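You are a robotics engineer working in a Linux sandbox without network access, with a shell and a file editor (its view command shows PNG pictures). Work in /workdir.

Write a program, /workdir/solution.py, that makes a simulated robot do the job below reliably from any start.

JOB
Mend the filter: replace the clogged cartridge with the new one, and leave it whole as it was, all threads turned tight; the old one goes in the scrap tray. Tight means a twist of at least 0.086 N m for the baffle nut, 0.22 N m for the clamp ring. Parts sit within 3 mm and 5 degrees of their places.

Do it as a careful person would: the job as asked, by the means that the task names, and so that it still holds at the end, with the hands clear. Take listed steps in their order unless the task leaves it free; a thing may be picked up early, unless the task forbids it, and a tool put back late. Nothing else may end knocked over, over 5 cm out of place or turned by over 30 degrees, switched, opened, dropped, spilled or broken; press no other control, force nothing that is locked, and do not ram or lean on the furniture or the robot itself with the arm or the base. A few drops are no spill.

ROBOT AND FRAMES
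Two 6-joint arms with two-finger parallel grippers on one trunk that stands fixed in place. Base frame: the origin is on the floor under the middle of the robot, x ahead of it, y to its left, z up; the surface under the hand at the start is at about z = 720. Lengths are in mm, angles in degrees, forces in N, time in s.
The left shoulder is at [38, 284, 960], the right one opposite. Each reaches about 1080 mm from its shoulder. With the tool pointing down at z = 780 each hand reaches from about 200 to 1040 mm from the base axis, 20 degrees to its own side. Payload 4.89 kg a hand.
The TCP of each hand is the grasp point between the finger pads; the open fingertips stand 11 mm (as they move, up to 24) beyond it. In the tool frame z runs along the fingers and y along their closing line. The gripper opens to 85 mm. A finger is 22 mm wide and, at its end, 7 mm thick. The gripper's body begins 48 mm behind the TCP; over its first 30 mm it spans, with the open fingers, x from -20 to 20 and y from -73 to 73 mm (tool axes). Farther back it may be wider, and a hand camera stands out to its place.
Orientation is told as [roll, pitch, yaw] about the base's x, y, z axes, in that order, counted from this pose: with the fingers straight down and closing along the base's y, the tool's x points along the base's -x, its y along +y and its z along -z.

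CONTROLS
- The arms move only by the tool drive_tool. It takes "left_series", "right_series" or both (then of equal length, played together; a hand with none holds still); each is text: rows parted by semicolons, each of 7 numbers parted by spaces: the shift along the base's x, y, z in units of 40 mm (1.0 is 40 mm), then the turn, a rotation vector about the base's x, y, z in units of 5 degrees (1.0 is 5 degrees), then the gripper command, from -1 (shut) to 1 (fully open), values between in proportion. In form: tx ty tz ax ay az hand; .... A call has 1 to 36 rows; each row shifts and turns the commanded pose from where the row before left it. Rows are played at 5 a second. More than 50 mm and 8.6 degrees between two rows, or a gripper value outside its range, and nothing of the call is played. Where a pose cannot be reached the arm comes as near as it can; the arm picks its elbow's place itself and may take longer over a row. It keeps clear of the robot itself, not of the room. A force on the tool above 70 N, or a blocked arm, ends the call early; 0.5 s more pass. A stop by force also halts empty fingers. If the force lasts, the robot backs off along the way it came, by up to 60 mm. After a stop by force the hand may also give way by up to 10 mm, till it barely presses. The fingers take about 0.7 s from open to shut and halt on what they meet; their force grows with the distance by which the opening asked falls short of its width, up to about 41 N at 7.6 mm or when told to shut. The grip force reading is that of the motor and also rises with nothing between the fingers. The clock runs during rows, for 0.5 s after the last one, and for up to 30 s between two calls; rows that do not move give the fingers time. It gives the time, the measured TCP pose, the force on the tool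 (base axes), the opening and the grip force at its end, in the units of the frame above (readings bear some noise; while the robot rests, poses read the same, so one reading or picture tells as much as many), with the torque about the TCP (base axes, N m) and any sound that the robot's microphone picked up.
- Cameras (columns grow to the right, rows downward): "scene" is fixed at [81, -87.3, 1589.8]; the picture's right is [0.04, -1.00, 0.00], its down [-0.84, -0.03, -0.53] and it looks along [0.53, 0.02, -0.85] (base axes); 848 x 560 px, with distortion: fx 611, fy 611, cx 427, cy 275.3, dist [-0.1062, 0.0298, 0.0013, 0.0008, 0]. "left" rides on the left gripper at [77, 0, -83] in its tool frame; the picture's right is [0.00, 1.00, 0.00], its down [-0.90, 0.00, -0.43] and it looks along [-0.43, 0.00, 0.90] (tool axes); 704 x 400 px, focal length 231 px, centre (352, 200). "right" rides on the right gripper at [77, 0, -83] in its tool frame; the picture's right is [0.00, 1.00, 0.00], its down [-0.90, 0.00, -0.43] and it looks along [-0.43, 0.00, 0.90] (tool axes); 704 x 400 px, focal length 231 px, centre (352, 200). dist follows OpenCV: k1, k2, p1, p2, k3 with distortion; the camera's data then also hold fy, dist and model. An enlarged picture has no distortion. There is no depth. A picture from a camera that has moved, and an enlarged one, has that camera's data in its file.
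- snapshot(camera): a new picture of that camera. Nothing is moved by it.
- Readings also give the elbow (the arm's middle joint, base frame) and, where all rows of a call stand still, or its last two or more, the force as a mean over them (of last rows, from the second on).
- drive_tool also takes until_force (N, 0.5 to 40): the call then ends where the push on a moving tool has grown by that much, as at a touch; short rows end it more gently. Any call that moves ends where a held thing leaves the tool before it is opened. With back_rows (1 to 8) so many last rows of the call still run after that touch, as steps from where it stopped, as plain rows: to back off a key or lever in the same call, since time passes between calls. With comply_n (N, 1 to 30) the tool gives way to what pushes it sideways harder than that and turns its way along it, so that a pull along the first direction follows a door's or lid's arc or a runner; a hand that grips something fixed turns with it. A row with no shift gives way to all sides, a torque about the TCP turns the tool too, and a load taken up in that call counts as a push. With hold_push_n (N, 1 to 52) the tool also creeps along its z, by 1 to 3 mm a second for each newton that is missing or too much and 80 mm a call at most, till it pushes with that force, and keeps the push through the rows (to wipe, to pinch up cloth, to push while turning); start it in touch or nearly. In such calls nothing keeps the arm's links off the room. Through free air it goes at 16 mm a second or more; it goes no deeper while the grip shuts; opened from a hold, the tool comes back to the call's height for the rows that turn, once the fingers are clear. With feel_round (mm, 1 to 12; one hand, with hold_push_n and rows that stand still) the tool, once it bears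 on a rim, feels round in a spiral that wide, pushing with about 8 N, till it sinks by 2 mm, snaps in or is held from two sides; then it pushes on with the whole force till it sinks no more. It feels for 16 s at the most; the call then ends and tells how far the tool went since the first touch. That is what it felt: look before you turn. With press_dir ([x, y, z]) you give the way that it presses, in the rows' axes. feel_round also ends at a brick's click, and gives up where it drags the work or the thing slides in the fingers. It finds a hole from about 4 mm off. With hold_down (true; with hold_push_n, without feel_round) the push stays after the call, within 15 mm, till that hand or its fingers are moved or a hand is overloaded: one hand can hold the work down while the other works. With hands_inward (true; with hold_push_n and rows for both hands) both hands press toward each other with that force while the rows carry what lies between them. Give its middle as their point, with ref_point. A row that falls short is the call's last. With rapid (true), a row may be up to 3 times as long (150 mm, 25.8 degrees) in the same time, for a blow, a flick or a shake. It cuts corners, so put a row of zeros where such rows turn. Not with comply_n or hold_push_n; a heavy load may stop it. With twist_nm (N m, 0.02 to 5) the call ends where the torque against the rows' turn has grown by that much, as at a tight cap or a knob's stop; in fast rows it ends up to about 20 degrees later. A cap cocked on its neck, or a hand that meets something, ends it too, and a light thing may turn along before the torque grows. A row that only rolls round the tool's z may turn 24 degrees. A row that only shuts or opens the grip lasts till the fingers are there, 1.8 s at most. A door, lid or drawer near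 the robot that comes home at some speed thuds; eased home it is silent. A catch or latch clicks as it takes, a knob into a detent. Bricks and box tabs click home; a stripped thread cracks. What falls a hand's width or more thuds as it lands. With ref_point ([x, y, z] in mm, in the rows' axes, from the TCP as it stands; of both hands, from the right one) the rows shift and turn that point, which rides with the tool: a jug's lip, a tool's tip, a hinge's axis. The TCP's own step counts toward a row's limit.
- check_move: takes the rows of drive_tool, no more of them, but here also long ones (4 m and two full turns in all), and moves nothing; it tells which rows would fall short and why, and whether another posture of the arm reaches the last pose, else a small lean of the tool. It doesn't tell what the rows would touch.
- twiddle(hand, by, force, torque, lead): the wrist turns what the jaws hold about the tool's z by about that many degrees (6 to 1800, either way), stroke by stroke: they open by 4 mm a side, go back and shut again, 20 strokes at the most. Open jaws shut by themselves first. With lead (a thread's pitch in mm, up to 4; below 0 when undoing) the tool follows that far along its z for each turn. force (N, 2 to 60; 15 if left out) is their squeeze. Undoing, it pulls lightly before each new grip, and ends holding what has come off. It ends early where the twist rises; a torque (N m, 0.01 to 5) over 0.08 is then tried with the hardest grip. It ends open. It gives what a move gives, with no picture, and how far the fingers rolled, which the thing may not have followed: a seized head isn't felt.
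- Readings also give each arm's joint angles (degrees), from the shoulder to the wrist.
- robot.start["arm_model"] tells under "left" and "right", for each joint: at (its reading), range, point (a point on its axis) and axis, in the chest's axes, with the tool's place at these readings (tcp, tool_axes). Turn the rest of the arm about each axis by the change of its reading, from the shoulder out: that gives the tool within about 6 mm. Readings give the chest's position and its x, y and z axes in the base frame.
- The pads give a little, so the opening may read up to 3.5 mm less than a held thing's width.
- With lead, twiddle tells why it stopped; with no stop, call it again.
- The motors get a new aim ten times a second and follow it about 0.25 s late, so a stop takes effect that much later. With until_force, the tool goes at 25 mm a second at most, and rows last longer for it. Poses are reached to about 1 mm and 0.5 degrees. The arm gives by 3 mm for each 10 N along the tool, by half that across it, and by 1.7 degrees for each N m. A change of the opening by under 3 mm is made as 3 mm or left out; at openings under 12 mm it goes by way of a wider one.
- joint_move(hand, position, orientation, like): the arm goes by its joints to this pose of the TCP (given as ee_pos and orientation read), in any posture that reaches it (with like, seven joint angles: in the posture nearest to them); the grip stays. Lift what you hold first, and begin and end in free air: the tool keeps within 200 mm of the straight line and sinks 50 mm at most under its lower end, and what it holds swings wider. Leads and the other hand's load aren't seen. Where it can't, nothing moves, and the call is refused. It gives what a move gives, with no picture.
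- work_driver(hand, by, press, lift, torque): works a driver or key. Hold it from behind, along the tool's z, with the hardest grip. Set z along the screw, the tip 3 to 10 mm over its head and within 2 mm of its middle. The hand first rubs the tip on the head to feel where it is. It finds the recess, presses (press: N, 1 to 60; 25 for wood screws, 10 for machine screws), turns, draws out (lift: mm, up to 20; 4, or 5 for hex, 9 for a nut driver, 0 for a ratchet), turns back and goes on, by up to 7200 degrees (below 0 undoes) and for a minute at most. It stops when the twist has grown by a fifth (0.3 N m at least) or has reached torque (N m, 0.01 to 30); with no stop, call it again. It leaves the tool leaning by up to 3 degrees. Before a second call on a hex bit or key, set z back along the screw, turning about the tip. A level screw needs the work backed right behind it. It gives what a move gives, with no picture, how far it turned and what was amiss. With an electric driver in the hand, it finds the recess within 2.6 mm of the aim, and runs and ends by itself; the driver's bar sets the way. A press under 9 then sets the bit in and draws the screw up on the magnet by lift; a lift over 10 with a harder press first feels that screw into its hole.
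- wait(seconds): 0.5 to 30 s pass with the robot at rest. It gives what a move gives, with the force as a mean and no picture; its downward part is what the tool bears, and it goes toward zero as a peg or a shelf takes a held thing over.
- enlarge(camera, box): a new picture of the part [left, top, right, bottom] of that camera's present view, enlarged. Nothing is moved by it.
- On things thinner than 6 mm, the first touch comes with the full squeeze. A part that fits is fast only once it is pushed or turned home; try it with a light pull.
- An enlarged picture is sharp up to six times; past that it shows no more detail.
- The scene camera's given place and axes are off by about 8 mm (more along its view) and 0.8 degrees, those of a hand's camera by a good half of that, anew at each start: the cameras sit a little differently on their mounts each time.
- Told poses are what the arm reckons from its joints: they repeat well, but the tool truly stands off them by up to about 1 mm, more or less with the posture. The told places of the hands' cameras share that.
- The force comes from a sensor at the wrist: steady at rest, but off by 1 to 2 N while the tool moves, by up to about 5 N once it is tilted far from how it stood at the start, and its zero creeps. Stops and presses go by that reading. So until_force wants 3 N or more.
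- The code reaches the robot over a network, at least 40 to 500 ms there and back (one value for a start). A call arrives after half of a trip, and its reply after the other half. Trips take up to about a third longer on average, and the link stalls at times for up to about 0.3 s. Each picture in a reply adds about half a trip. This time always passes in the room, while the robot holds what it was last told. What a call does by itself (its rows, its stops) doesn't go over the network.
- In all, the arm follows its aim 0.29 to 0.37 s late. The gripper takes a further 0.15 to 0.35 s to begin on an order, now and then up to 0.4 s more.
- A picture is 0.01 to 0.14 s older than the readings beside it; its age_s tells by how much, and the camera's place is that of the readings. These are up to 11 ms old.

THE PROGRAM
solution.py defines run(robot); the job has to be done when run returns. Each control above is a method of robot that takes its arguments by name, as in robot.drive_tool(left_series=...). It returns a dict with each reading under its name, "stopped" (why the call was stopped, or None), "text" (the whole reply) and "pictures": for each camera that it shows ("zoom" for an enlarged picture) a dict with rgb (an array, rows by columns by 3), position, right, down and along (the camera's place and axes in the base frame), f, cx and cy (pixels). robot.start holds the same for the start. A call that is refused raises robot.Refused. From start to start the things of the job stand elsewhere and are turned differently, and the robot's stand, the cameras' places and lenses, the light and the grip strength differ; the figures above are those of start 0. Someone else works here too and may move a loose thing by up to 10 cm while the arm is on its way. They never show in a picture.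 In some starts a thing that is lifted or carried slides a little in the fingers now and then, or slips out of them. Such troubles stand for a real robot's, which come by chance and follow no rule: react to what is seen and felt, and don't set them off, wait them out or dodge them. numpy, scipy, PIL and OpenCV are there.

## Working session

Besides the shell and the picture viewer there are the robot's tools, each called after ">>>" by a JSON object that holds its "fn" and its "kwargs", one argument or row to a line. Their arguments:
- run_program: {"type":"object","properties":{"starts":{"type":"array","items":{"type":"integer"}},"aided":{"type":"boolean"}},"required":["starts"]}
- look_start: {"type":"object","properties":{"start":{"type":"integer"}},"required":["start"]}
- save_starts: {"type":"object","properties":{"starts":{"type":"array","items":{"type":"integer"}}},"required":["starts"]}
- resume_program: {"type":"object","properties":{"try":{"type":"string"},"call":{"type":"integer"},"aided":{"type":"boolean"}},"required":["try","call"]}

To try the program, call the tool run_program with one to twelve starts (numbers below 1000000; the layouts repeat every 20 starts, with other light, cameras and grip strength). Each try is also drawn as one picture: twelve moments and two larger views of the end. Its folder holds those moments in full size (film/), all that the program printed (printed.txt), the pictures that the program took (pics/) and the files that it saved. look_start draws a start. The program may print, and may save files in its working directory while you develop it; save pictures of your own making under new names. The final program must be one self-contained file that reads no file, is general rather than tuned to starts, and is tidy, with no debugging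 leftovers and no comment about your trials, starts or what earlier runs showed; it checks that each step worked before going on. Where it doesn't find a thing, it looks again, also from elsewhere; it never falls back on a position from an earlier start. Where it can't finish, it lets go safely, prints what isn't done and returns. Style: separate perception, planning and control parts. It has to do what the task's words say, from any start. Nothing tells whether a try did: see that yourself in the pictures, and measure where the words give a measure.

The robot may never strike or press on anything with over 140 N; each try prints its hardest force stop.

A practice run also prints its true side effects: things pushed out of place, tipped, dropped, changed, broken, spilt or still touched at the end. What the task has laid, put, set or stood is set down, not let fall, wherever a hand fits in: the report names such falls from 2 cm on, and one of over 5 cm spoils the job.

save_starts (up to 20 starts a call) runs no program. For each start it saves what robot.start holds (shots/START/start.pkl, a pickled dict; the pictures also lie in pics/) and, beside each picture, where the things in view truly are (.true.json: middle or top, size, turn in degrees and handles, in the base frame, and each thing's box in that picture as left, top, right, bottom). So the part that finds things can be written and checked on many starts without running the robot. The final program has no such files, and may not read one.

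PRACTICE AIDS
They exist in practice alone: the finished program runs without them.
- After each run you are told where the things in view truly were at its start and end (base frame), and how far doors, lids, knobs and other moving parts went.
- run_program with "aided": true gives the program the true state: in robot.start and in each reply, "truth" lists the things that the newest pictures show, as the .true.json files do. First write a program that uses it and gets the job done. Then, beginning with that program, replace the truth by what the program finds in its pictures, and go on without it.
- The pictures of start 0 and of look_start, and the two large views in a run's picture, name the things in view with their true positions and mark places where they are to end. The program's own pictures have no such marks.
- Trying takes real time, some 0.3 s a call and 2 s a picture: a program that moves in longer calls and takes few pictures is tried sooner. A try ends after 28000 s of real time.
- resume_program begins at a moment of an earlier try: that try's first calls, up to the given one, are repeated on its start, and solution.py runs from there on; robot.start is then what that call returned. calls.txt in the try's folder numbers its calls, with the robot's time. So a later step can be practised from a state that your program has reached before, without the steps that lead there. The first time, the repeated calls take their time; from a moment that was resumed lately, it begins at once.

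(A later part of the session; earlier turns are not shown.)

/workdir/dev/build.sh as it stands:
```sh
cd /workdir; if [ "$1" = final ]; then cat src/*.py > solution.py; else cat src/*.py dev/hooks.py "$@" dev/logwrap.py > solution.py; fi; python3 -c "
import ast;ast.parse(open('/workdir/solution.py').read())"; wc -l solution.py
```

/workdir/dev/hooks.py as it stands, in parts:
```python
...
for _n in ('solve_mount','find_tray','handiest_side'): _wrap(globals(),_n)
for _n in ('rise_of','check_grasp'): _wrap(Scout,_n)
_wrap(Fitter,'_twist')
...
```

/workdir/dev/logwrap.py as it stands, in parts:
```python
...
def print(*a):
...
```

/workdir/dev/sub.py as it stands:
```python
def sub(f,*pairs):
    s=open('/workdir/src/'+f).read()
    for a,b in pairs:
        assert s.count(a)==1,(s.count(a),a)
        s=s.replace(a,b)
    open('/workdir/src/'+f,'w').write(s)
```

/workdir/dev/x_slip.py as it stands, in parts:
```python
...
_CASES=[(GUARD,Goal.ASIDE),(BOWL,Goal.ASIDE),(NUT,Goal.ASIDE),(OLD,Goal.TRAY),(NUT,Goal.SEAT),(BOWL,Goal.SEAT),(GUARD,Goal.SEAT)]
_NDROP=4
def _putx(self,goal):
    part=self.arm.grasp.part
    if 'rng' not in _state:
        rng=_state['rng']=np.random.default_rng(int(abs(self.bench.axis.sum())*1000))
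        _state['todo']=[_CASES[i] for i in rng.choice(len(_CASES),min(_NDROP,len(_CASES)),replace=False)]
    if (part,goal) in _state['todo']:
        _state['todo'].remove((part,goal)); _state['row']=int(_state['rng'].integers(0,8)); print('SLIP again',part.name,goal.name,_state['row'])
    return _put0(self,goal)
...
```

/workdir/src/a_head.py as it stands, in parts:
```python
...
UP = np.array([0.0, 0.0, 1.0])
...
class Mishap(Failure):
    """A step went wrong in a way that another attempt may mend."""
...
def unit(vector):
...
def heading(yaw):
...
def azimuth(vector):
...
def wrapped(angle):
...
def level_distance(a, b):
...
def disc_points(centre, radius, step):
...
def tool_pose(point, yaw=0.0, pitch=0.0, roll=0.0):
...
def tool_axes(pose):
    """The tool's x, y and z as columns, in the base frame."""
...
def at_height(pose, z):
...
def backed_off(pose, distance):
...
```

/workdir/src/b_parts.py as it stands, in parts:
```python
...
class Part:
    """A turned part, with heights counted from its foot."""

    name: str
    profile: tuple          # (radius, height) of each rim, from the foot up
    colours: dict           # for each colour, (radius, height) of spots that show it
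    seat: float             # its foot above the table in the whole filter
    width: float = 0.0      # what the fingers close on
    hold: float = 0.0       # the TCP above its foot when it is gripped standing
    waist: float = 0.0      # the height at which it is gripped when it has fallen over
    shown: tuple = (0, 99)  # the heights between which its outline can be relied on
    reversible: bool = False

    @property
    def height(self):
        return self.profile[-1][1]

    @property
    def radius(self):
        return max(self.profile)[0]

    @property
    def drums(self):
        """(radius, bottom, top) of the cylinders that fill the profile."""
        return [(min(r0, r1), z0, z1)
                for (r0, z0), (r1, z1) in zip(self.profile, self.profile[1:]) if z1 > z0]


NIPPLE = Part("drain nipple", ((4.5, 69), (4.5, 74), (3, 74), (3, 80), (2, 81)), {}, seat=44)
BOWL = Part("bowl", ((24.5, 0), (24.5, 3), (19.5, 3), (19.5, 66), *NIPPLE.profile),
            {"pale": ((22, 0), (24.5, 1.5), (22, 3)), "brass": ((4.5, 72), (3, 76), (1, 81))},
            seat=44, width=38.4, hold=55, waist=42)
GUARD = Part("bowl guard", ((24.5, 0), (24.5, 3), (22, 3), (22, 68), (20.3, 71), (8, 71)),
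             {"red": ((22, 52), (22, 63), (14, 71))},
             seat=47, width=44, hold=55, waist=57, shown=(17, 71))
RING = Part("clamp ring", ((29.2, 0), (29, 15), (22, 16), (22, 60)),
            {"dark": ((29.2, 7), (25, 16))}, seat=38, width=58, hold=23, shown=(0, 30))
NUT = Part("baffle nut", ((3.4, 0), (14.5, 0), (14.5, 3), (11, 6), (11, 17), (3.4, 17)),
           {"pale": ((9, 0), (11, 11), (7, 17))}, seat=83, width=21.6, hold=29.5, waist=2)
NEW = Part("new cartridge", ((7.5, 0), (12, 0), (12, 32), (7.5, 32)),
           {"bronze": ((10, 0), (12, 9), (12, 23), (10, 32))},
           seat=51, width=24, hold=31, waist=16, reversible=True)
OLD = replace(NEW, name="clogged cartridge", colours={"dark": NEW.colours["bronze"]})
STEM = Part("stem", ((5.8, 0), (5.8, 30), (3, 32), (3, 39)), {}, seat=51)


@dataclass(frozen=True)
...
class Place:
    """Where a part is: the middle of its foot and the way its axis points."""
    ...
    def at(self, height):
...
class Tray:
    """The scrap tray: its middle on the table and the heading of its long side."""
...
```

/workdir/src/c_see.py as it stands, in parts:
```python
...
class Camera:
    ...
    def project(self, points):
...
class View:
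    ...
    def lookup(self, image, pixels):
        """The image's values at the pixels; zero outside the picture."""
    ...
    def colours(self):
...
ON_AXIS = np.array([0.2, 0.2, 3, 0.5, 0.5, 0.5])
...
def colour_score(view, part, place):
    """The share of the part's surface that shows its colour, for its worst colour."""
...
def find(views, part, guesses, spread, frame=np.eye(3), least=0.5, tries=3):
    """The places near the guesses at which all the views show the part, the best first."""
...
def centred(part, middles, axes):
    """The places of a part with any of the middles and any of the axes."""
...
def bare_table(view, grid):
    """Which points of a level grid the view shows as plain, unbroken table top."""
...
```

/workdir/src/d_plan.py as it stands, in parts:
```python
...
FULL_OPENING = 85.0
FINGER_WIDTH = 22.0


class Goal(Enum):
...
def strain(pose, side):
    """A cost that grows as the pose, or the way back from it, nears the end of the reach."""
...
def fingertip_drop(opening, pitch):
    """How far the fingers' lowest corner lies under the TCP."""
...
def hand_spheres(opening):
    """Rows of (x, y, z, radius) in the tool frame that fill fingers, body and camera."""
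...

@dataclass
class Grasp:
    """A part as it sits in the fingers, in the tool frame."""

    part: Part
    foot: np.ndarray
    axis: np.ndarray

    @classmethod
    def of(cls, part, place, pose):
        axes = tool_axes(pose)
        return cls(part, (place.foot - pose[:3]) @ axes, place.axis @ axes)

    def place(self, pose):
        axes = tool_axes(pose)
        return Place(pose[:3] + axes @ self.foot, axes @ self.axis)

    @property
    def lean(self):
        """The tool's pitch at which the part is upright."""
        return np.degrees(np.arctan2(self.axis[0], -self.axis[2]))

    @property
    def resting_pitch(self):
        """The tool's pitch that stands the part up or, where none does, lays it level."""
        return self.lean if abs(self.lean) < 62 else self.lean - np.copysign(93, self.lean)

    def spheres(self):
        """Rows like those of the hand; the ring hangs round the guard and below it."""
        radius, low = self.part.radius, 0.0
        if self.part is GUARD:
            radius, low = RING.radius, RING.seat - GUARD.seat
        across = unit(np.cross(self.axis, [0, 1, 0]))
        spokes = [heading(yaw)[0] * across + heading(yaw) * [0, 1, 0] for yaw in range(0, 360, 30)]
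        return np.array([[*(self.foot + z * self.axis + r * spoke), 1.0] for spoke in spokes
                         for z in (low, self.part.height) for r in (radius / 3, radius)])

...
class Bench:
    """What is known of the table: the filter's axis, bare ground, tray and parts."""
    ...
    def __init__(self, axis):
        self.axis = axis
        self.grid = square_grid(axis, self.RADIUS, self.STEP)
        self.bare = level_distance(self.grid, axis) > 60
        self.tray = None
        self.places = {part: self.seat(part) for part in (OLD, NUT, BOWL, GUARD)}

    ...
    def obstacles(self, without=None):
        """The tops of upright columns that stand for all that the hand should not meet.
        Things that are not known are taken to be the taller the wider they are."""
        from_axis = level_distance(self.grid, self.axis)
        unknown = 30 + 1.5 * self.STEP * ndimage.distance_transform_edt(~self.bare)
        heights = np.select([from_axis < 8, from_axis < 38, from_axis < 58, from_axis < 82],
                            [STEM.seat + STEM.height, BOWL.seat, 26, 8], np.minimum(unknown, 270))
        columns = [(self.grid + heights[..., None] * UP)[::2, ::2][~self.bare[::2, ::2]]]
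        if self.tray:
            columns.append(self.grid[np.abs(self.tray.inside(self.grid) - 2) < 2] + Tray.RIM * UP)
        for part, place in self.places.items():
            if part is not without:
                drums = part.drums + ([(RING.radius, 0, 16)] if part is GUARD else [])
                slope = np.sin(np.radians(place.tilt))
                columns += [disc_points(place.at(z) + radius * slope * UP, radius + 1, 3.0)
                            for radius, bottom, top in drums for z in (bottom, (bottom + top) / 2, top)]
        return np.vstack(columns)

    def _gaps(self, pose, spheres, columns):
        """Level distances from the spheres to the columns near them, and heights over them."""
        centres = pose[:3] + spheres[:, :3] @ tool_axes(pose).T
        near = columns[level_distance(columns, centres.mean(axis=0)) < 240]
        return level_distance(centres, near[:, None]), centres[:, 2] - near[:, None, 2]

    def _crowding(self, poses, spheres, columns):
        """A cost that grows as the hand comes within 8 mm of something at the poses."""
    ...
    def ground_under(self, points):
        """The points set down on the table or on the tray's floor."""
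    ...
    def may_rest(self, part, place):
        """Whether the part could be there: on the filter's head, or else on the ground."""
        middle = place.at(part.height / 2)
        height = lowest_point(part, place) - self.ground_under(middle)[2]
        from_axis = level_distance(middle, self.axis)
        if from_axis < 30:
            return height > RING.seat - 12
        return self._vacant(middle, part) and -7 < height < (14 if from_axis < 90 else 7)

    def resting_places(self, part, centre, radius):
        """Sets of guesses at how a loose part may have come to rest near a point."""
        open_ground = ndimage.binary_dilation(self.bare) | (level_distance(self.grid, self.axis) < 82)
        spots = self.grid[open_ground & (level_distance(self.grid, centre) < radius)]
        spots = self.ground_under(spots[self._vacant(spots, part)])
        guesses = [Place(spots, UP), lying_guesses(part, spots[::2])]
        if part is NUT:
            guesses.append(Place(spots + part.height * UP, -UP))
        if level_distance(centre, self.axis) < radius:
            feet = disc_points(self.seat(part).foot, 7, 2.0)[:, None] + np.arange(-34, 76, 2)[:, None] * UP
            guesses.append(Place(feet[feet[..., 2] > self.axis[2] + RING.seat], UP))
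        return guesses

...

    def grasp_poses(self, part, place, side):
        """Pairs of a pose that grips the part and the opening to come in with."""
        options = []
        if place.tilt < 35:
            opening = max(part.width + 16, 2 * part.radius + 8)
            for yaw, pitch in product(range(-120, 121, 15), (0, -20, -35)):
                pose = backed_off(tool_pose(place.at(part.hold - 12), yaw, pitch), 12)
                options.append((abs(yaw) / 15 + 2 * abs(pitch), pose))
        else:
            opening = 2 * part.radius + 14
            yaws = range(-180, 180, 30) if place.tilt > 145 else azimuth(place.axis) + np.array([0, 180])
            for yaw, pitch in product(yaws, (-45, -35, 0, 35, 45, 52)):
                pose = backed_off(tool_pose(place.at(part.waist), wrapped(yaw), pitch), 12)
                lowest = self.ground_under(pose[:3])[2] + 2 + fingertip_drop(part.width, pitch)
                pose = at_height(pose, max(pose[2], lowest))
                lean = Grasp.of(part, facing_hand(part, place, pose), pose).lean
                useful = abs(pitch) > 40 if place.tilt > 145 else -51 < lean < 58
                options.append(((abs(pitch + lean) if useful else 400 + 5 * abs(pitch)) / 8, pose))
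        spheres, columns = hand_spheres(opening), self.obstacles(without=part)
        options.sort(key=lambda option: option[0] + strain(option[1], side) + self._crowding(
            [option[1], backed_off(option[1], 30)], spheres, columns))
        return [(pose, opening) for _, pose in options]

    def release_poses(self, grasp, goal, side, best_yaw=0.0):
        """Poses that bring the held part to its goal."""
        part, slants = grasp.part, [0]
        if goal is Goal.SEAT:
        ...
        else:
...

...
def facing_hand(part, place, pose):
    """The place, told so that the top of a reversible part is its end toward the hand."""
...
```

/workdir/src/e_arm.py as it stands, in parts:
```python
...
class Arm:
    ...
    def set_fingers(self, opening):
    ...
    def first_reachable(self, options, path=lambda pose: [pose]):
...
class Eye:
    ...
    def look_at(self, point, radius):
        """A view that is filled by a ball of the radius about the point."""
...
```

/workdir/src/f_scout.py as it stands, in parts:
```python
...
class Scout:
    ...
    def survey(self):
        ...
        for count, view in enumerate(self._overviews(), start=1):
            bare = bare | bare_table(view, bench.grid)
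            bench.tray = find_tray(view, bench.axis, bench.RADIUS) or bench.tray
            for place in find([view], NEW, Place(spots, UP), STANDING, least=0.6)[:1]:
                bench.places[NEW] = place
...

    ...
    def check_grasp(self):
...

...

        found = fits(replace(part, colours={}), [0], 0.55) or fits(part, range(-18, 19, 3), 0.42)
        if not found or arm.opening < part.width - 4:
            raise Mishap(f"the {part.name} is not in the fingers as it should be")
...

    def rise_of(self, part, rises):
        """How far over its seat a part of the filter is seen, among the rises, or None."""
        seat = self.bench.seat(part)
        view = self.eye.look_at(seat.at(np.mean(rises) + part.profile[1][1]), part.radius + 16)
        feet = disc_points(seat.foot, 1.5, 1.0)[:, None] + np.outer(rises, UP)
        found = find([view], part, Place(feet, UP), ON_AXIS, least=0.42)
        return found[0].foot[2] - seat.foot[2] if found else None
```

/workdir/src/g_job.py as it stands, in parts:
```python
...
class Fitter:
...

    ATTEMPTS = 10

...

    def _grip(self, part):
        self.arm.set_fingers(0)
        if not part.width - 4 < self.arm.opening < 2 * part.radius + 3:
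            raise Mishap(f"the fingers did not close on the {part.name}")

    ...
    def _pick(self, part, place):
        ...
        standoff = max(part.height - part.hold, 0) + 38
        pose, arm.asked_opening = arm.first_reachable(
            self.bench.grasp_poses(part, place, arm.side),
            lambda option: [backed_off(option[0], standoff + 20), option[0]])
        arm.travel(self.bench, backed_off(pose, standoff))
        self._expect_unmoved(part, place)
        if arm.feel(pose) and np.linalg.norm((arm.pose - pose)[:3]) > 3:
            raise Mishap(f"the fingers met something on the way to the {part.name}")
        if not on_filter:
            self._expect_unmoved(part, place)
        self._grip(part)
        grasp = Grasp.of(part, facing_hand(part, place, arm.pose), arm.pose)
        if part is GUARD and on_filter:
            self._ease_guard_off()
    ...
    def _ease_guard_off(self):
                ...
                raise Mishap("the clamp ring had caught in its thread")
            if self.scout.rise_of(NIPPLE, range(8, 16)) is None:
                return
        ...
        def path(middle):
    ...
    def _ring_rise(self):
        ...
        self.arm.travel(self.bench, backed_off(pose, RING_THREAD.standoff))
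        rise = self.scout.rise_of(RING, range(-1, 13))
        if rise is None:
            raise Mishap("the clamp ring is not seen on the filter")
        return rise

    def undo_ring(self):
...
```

View /workdir/dev/m.png

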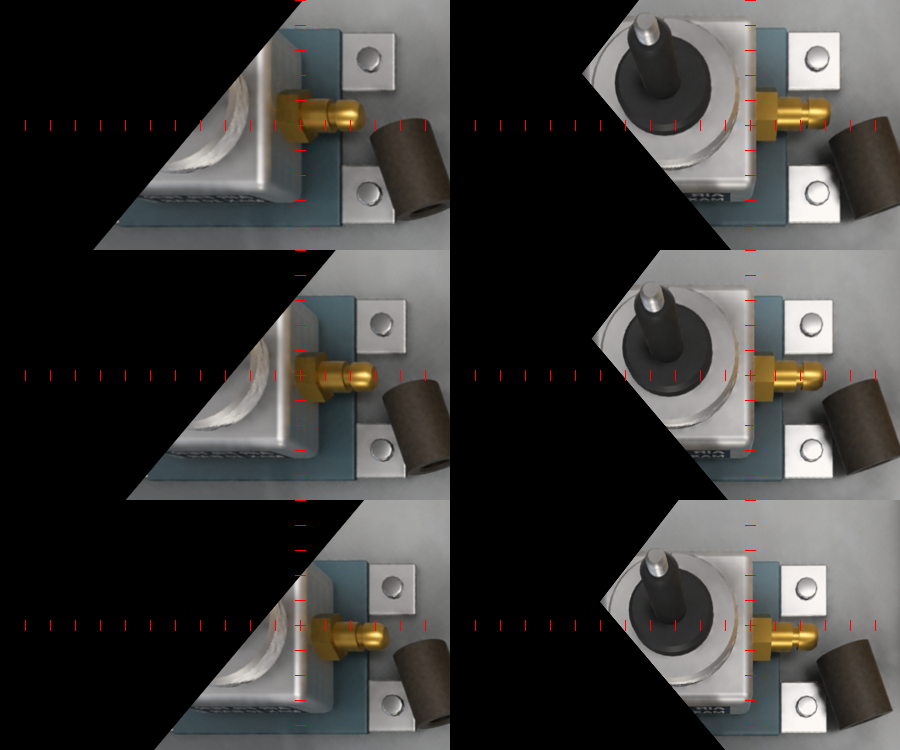

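```bash
cd /workdir && cat > /tmp/e.py <<'EOF'
import sys;sys.path.insert(0,'/workdir/dev')
from sub import sub
sub('b_parts.py',
("    waist: float = 0.0      # the height at which it is gripped when it has fallen over","    waists: tuple = ()      # the heights at which it can be gripped when it has fallen over"),
('''if z1 > z0]

''','''if z1 > z0]

    def girth(self, z, span):
        """Its greatest width within the span of a height."""
        return 2 * max(r for r, bottom, top in self.drums if bottom - span < z < top + span)

'''),
('''NIPPLE = Part("drain nipple", ((4.5, 69), (4.5, 74), (3, 74), (3, 80), (2, 81)), {}, seat=44)''',
'''NIPPLE = Part("drain nipple", ((4.5, 69), (4.5, 74), (3, 74), (3, 80), (2, 81)),
              {"brass": ((3, 79), (2, 81), (1, 81))}, seat=44)'''),
("waist=42","waists=(42, 60, 22)"),("waist=57","waists=(57, 66, 38)"),("waist=2)","waists=(2,))"),("waist=16","waists=(16, 3, 29)"),
)
s=open('/workdir/src/d_plan.py').read()
a=s.index("    def grasp_poses(");b=s.index("    def release_poses(")
s=s[:a]+'''    def _standing_holds(self, part, place):
        opening = max(part.width + 16, 2 * part.radius + 8)
        for yaw, pitch in product(range(-120, 121, 15), (0, -20, -35)):
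            pose = backed_off(tool_pose(place.at(part.hold - 12), yaw, pitch), 12)
            yield abs(yaw) / 15 + 2 * abs(pitch), pose, opening

    def _fallen_holds(self, part, place):
        """The cheap holds are those from which the part can be stood up. The others serve
        to get it out of a tight spot first."""
        def pose_at(z, yaw, pitch, back):
            pose = backed_off(tool_pose(place.at(z), wrapped(yaw), pitch), back)
            lowest = self.ground_under(pose[:3])[2] + 2 + fingertip_drop(part.width, pitch)
            return at_height(pose, max(pose[2], lowest))

        inverted, along = place.tilt > 145, azimuth(place.axis) + np.array([0, 180])
        for cost, gap, back in ((0, 14, 12), (12, 7, 18)):
            for (rank, waist), yaw, pitch in product(
                    enumerate(part.waists), range(-180, 180, 30) if inverted else along, (-45, 0, 45, 52)):
                pose = pose_at(waist, yaw, pitch, back)
                grasp = Grasp.expected(part, place, pose)
                useful = abs(pitch) > 40 if inverted else grasp.can_stand
                turning = abs(pitch + grasp.lean) / 8 if useful else 60 + abs(pitch)
                yield cost + 15 * rank + turning, pose, part.girth(waist, FINGER_WIDTH) + gap
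            if part.height < FULL_OPENING / 2 and 65 < place.tilt < 115:
                for yaw in along + 90:
                    yield cost + 70, pose_at(part.height / 2, yaw, 0, back), part.height + gap

    def grasp_poses(self, part, place, side):
        """Pairs of a pose that grips the part and the opening to come in with."""
        holds = self._standing_holds if place.tilt < 35 else self._fallen_holds
        columns = self.obstacles(without=part)

        def total(hold):
            cost, pose, opening = hold
            return cost + strain(pose, side) + self._crowding(
                [pose, backed_off(pose, 15), backed_off(pose, 30)], hand_spheres(opening), columns)

        return [hold[1:] for hold in sorted(holds(part, place), key=total)]

'''+s[b:]
open('/workdir/src/d_plan.py','w').write(s)
sub('d_plan.py',
('''    def place(self, pose):
''','''    @classmethod
    def expected(cls, part, place, pose):
        """As the part will sit once the closing fingers have squared it up."""
        loose = cls.of(part, facing_hand(part, place, pose), pose)
        axis = unit(loose.axis * ([0, 1, 0] if loose.by_the_ends else [1, 0, 1]))
        middle = (loose.foot + loose.axis * part.height / 2) * [1, 0, 1]
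        return cls(part, middle - axis * part.height / 2, axis)

    def place(self, pose):
'''),
('''    @property
    def lean(self):''','''    @property
    def by_the_ends(self):
        return abs(self.axis[1]) > 0.7

    @property
    def width(self):
        return self.part.height if self.by_the_ends else self.part.width

    @property
    def lean(self):'''),
('''        return np.degrees(np.arctan2(self.axis[0], -self.axis[2]))
''','''        return 90.0 if self.by_the_ends else np.degrees(np.arctan2(self.axis[0], -self.axis[2]))

    @property
    def can_stand(self):
        """A part rights itself from a slant, and the more so the squatter it is."""
        allowance = 16 * self.part.radius / self.part.height
        return abs(self.lean - np.clip(self.lean, *PITCH_RANGE)) < allowance
'''),
('''        return self.lean if abs(self.lean) < 62 else self.lean - np.copysign(93, self.lean)''',
'''        return np.clip(self.lean - (0 if self.can_stand else np.copysign(93, self.lean)), *PITCH_RANGE)'''),
('''FINGER_WIDTH = 22.0
''','''FINGER_WIDTH = 22.0
PITCH_RANGE = (-48.0, 55.0)
'''),
('''        across = unit(np.cross(self.axis, [0, 1, 0]))
        spokes = [heading(yaw)[0] * across + heading(yaw) * [0, 1, 0] for yaw in range(0, 360, 30)]
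''','''        turns = Rotation.from_rotvec(np.outer(range(0, 360, 30), self.axis), degrees=True)
        spokes = turns.apply(unit(np.cross(self.axis, [1, 1, 0])))
'''),
('''        self.tray = None
''','''        self.ports = np.zeros_like(self.bare)
        self.snags = []
        self.tray = None
'''),
('''        heights = np.select([from_axis < 8, from_axis < 38, from_axis < 58, from_axis < 82],
                            [STEM.seat + STEM.height, BOWL.seat, 26, 8], np.minimum(unknown, 270))
        columns = [(self.grid + heights[..., None] * UP)[::2, ::2][~self.bare[::2, ::2]]]
''','''        heights = np.select(
            [from_axis < 8, from_axis < 40, self.ports & (from_axis < 64), from_axis < 82],
            [STEM.seat + STEM.height, BOWL.seat, PORT_HEIGHT + 7, 6], np.minimum(unknown, 270))
        columns = [(self.grid + heights[..., None] * UP)[::2, ::2][~self.bare[::2, ::2]], *self.snags]
'''),
('''    def _gaps(self''','''    def note_snag(self, pose, opening):
        """Remember where the fingertips were when the hand met something unforeseen."""
        tips = hand_spheres(opening)[:, :3]
        self.snags.append(pose[:3] + tips[tips[:, 2] == tips[:, 2].max()] @ tool_axes(pose).T)

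    def _gaps(self'''),
('''            return height > RING.seat - 12
''','''            return height > (part.seat if from_axis < 10 else RING.seat) - 12
'''),
('''        open_ground = ndimage.binary_dilation(self.bare) | (level_distance(self.grid, self.axis) < 82)
''','''        open_ground = ndimage.binary_dilation(self.bare, iterations=5)
        open_ground |= level_distance(self.grid, self.axis) < 120
'''),
('''            guesses.append(Place(feet[feet[..., 2] > self.axis[2] + RING.seat], UP))
''','''            feet = feet[feet[..., 2] > self.axis[2] + part.seat - 3]
            askew = [unit(UP + slope * heading(yaw)) for slope in (0.45, 1.1) for yaw in range(0, 360, 30)]
            guesses += [Place(feet, UP), centred(part, feet[::2] + part.height / 2 * UP, np.array(askew))]
'''),
("np.arange(-34, 76, 2)","np.arange(-2, 76, 2)"),
("""            feet = feet[feet[..., 2] > self.axis[2] + part.seat - 3]
""","""            feet = feet.reshape(-1, 3)
"""),
)
sub('b_parts.py',('''{}, seat=51)
''','''{}, seat=51)
PORT_HEIGHT = 21.0
'''))
sub('f_scout.py',
('''            bare = bare | bare_table(view, bench.grid)
''','''            bare = bare | bare_table(view, bench.grid)
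            bench.ports |= view.lookup(view.colours["brass"], view.camera.project(bench.grid + PORT_HEIGHT * UP))
'''),
("arm.opening < part.width - 4","arm.opening < arm.grasp.width - 4"),
('''    def rise_of(self, part, rises):
        """How far over its seat a part of the filter is seen, among the rises, or None."""
        seat = self.bench.seat(part)
        view = self.eye.look_at(seat.at(np.mean(rises) + part.profile[1][1]), part.radius + 16)
        feet = disc_points(seat.foot, 1.5, 1.0)[:, None] + np.outer(rises, UP)
        found = find([view], part, Place(feet, UP), ON_AXIS, least=0.42)
        return found[0].foot[2] - seat.foot[2] if found else None
''','''    def ring_rise(self):
        """How far over its seat the clamp ring stands."""
        seat = self.bench.seat(RING)
        view = self.eye.look_at(seat.at(20), RING.radius + 16)
        feet = disc_points(seat.foot, 1.5, 1.0)[:, None] + np.outer(range(-1, 13), UP)
        found = find([view], RING, Place(feet, UP), ON_AXIS, least=0.42)
        if not found:
            raise Mishap("the clamp ring is not seen on the filter")
        return found[0].foot[2] - seat.foot[2]

    def bowl_has_risen(self, rise):
        """Whether the drain nipple still sticks out of a guard that is lifted this far."""
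        place = Place(self.bench.seat(NIPPLE).at(rise), UP)
        return colour_score(self.eye.look_at(place.at(NIPPLE.height), 20), NIPPLE, place) > 0.2
'''))
sub('g_job.py',
("    ATTEMPTS = 10","    ATTEMPTS = 14"),
('''        rise = self.scout.rise_of(RING, range(-1, 13))
        if rise is None:
            raise Mishap("the clamp ring is not seen on the filter")
        return rise
''','''        return self.scout.ring_rise()
'''),
("if self.scout.rise_of(NIPPLE, range(8, 16)) is None:","if not self.scout.bowl_has_risen(arm.pose[2] - gripped[2]):"),
('''    def _grip(self, part):
        self.arm.set_fingers(0)
        if not part.width - 4 < self.arm.opening < 2 * part.radius + 3:
''','''    def _grip(self, part):
        self.arm.set_fingers(0)
        if self.arm.opening < min(part.width, part.height) - 4:
'''),
('''            raise Mishap(f"the fingers met something on the way to the {part.name}")
        if not on_filter''','''            self.bench.note_snag(arm.pose, arm.opening)
            raise Mishap(f"the fingers met something on the way to the {part.name}")
        if not on_filter'''),
('''        grasp = Grasp.of(part, facing_hand(part, place, arm.pose), arm.pose)
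''','''        self.bench.snags.clear()
        grasp = Grasp.expected(part, place, arm.pose)
'''),
)
EOF
python3 /tmp/e.py; sed -i 's/^_CASES=.*/_CASES=[(GUARD,Goal.ASIDE),(BOWL,Goal.ASIDE),(NUT,Goal.ASIDE),(OLD,Goal.TRAY)]/; s/^_NDROP=4/_NDROP=3/; s/integers(0,8)/integers(1,8)/' dev/x_slip.py; echo "STEPS=STEPS[:6]" >> dev/x_slip.py; sh dev/build.sh dev/x_slip.py
cat > /tmp/v.py <<'EOF'
exec(open('/workdir/dev/lib.py').read())
b=Bench(np.array([625,0,720.]));b.tray=Tray(np.array([655,145,720.]),0);b.places={OLD:Place(np.array([640,92,732.]),heading(0)),NUT:Place(np.array([464,-30,734.]),unit(heading(0)-.25*UP))}
for part in b.places:
    t=time.time();o=b.grasp_poses(part,b.places[part],'left');print(time.time()-t,o[:3])
    g=Grasp.expected(part,b.places[part],o[0][0]);print(g.foot,g.axis,g.lean,g.resting_pitch,g.spheres().shape,b.release_poses(g,Goal.ASIDE,'left')[0])
    print([x.foot.shape for x in b.resting_places(part,b.axis,340)])
EOF
python3 /tmp/v.py
```

```text
1671 solution.py
0.21366667747497559 [(array([647.51,  92.  , 746.25,   0.  , -45.  ,   0.  ]), 38), (array([ 647.51,   92.  ,  746.25,    0.  ,   45.  , -180.  ]), 38), (array([ 646.54,   92.  ,  745.01,    0.  ,   52.  , -180.  ]), 38)]
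[-7.23  0.   27.39] [ 0.71  0.   -0.71] 45.0 45.0 (48, 4) [ 577.34 -112.87  744.49    0.     45.     30.  ]
[(57151, 3), (28576, 10, 3), (1443, 3), (722, 24, 3)]
0.05630898475646973 [(array([474.43, -30.  , 746.3 ,   0.  ,  45.  ,   0.  ]), 43.0), (array([478.67, -30.  , 746.3 ,   0.  ,  45.  ,   0.  ]), 36.0), (array([465.94, -30.  , 745.51,   0.  ,   0.  ,   0.  ]), 43.0)]
[-1.33  0.   16.07] [-0.86  0.   -0.51] -59.03624346792647 -48.0 (48, 4) [490.54 -60.   743.81   0.   -48.     0.  ]
[(57099, 3), (28550, 11, 3), (57099, 3), (1443, 3), (722, 24, 3)]
```

```bash
cd /workdir && cat > /tmp/e.py <<'EOF'
import sys;sys.path.insert(0,'/workdir/dev')
from sub import sub
sub('d_plan.py',
('''@dataclass
class Grasp:''','''@dataclass
class Hold:
    """A way to take hold of a part."""

    pose: np.ndarray
    width: float            # what the fingers close on
    opening: float          # how wide they come in
    cost: float


@dataclass
class Grasp:'''),
("yield abs(yaw) / 15 + 2 * abs(pitch), pose, opening","yield Hold(pose, part.width, opening, abs(yaw) / 15 + 2 * abs(pitch))"),
("""                yield cost + 15 * rank + turning, pose, part.girth(waist, FINGER_WIDTH) + gap
""","""                width = part.girth(waist, FINGER_WIDTH)
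                yield Hold(pose, width, width + gap, cost + 15 * rank + turning)
"""),
("yield cost + 70, pose_at(part.height / 2, yaw, 0, back), part.height + gap","yield Hold(pose_at(part.height / 2, yaw, 0, back), part.height, part.height + gap, cost + 70)"),
('''    def grasp_poses(self, part, place, side):
        """Pairs of a pose that grips the part and the opening to come in with."""
        holds =''','''    def holds(self, part, place, side):
        options ='''),
('''            cost, pose, opening = hold
            return cost + strain(pose, side) + self._crowding(
                [pose, backed_off(pose, 15), backed_off(pose, 30)], hand_spheres(opening), columns)

        return [hold[1:] for hold in sorted(holds(part, place), key=total)]
''','''            way_in = [backed_off(hold.pose, distance) for distance in (30, 15, 0)]
            spheres = np.vstack([hand_spheres(hold.opening), hand_spheres(hold.width + 3)])
            return hold.cost + strain(hold.pose, side) + self._crowding(way_in, spheres, columns)

        return sorted(options(part, place), key=total)
'''))
sub('g_job.py',
('''        pose, arm.asked_opening = arm.first_reachable(
            self.bench.grasp_poses(part, place, arm.side),
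            lambda option: [backed_off(option[0], standoff + 20), option[0]])
''','''        hold = arm.first_reachable(self.bench.holds(part, place, arm.side),
                                   lambda hold: [backed_off(hold.pose, standoff + 20), hold.pose])
        pose, arm.asked_opening = hold.pose, hold.opening
'''))
EOF
python3 /tmp/e.py; sed -i 's/b.grasp_poses/b.holds/; s/o\[0\]\[0\]/o[0].pose/' /tmp/v.py; python3 /tmp/v.py; sed -i "s/('rise_of','check_grasp')/('ring_rise','bowl_has_risen','check_grasp')/" dev/hooks.py; sh dev/build.sh dev/x_slip.py
```

```text
0.4034090042114258 [Hold(pose=array([656. ,  92. , 745.3,   0. ,   0. ,  90. ]), width=32, opening=46, cost=70), Hold(pose=array([656. ,  92. , 745.3,   0. ,   0. , -90. ]), width=32, opening=46, cost=70), Hold(pose=array([656.,  92., 750.,   0.,   0.,  90.]), width=32, opening=39, cost=82)]
[ 0.  16.  13.3] [-0. -1.  0.] 90.0 -3.0 (48, 4) [ 564.3  -120.    745.28    0.     -3.      0.  ]
[(57151, 3), (28576, 10, 3), (1443, 3), (722, 24, 3)]
0.09642195701599121 [Hold(pose=array([474.43, -30.  , 746.3 ,   0.  ,  45.  ,   0.  ]), width=29.0, opening=43.0, cost=np.float64(1.7545304334908085)), Hold(pose=array([478.67, -30.  , 746.3 ,   0.  ,  45.  ,   0.  ]), width=29.0, opening=36.0, cost=np.float64(13.754530433490809)), Hold(pose=array([465.94, -30.  , 745.51,   0.  ,   0.  ,   0.  ]), width=29.0, opening=43.0, cost=60)]
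[-1.33  0.   16.07] [-0.86  0.   -0.51] -59.03624346792647 -48.0 (48, 4) [490.54 -60.   743.81   0.   -48.     0.  ]
[(57099, 3), (28550, 11, 3), (57099, 3), (1443, 3), (722, 24, 3)]
1681 solution.py
```

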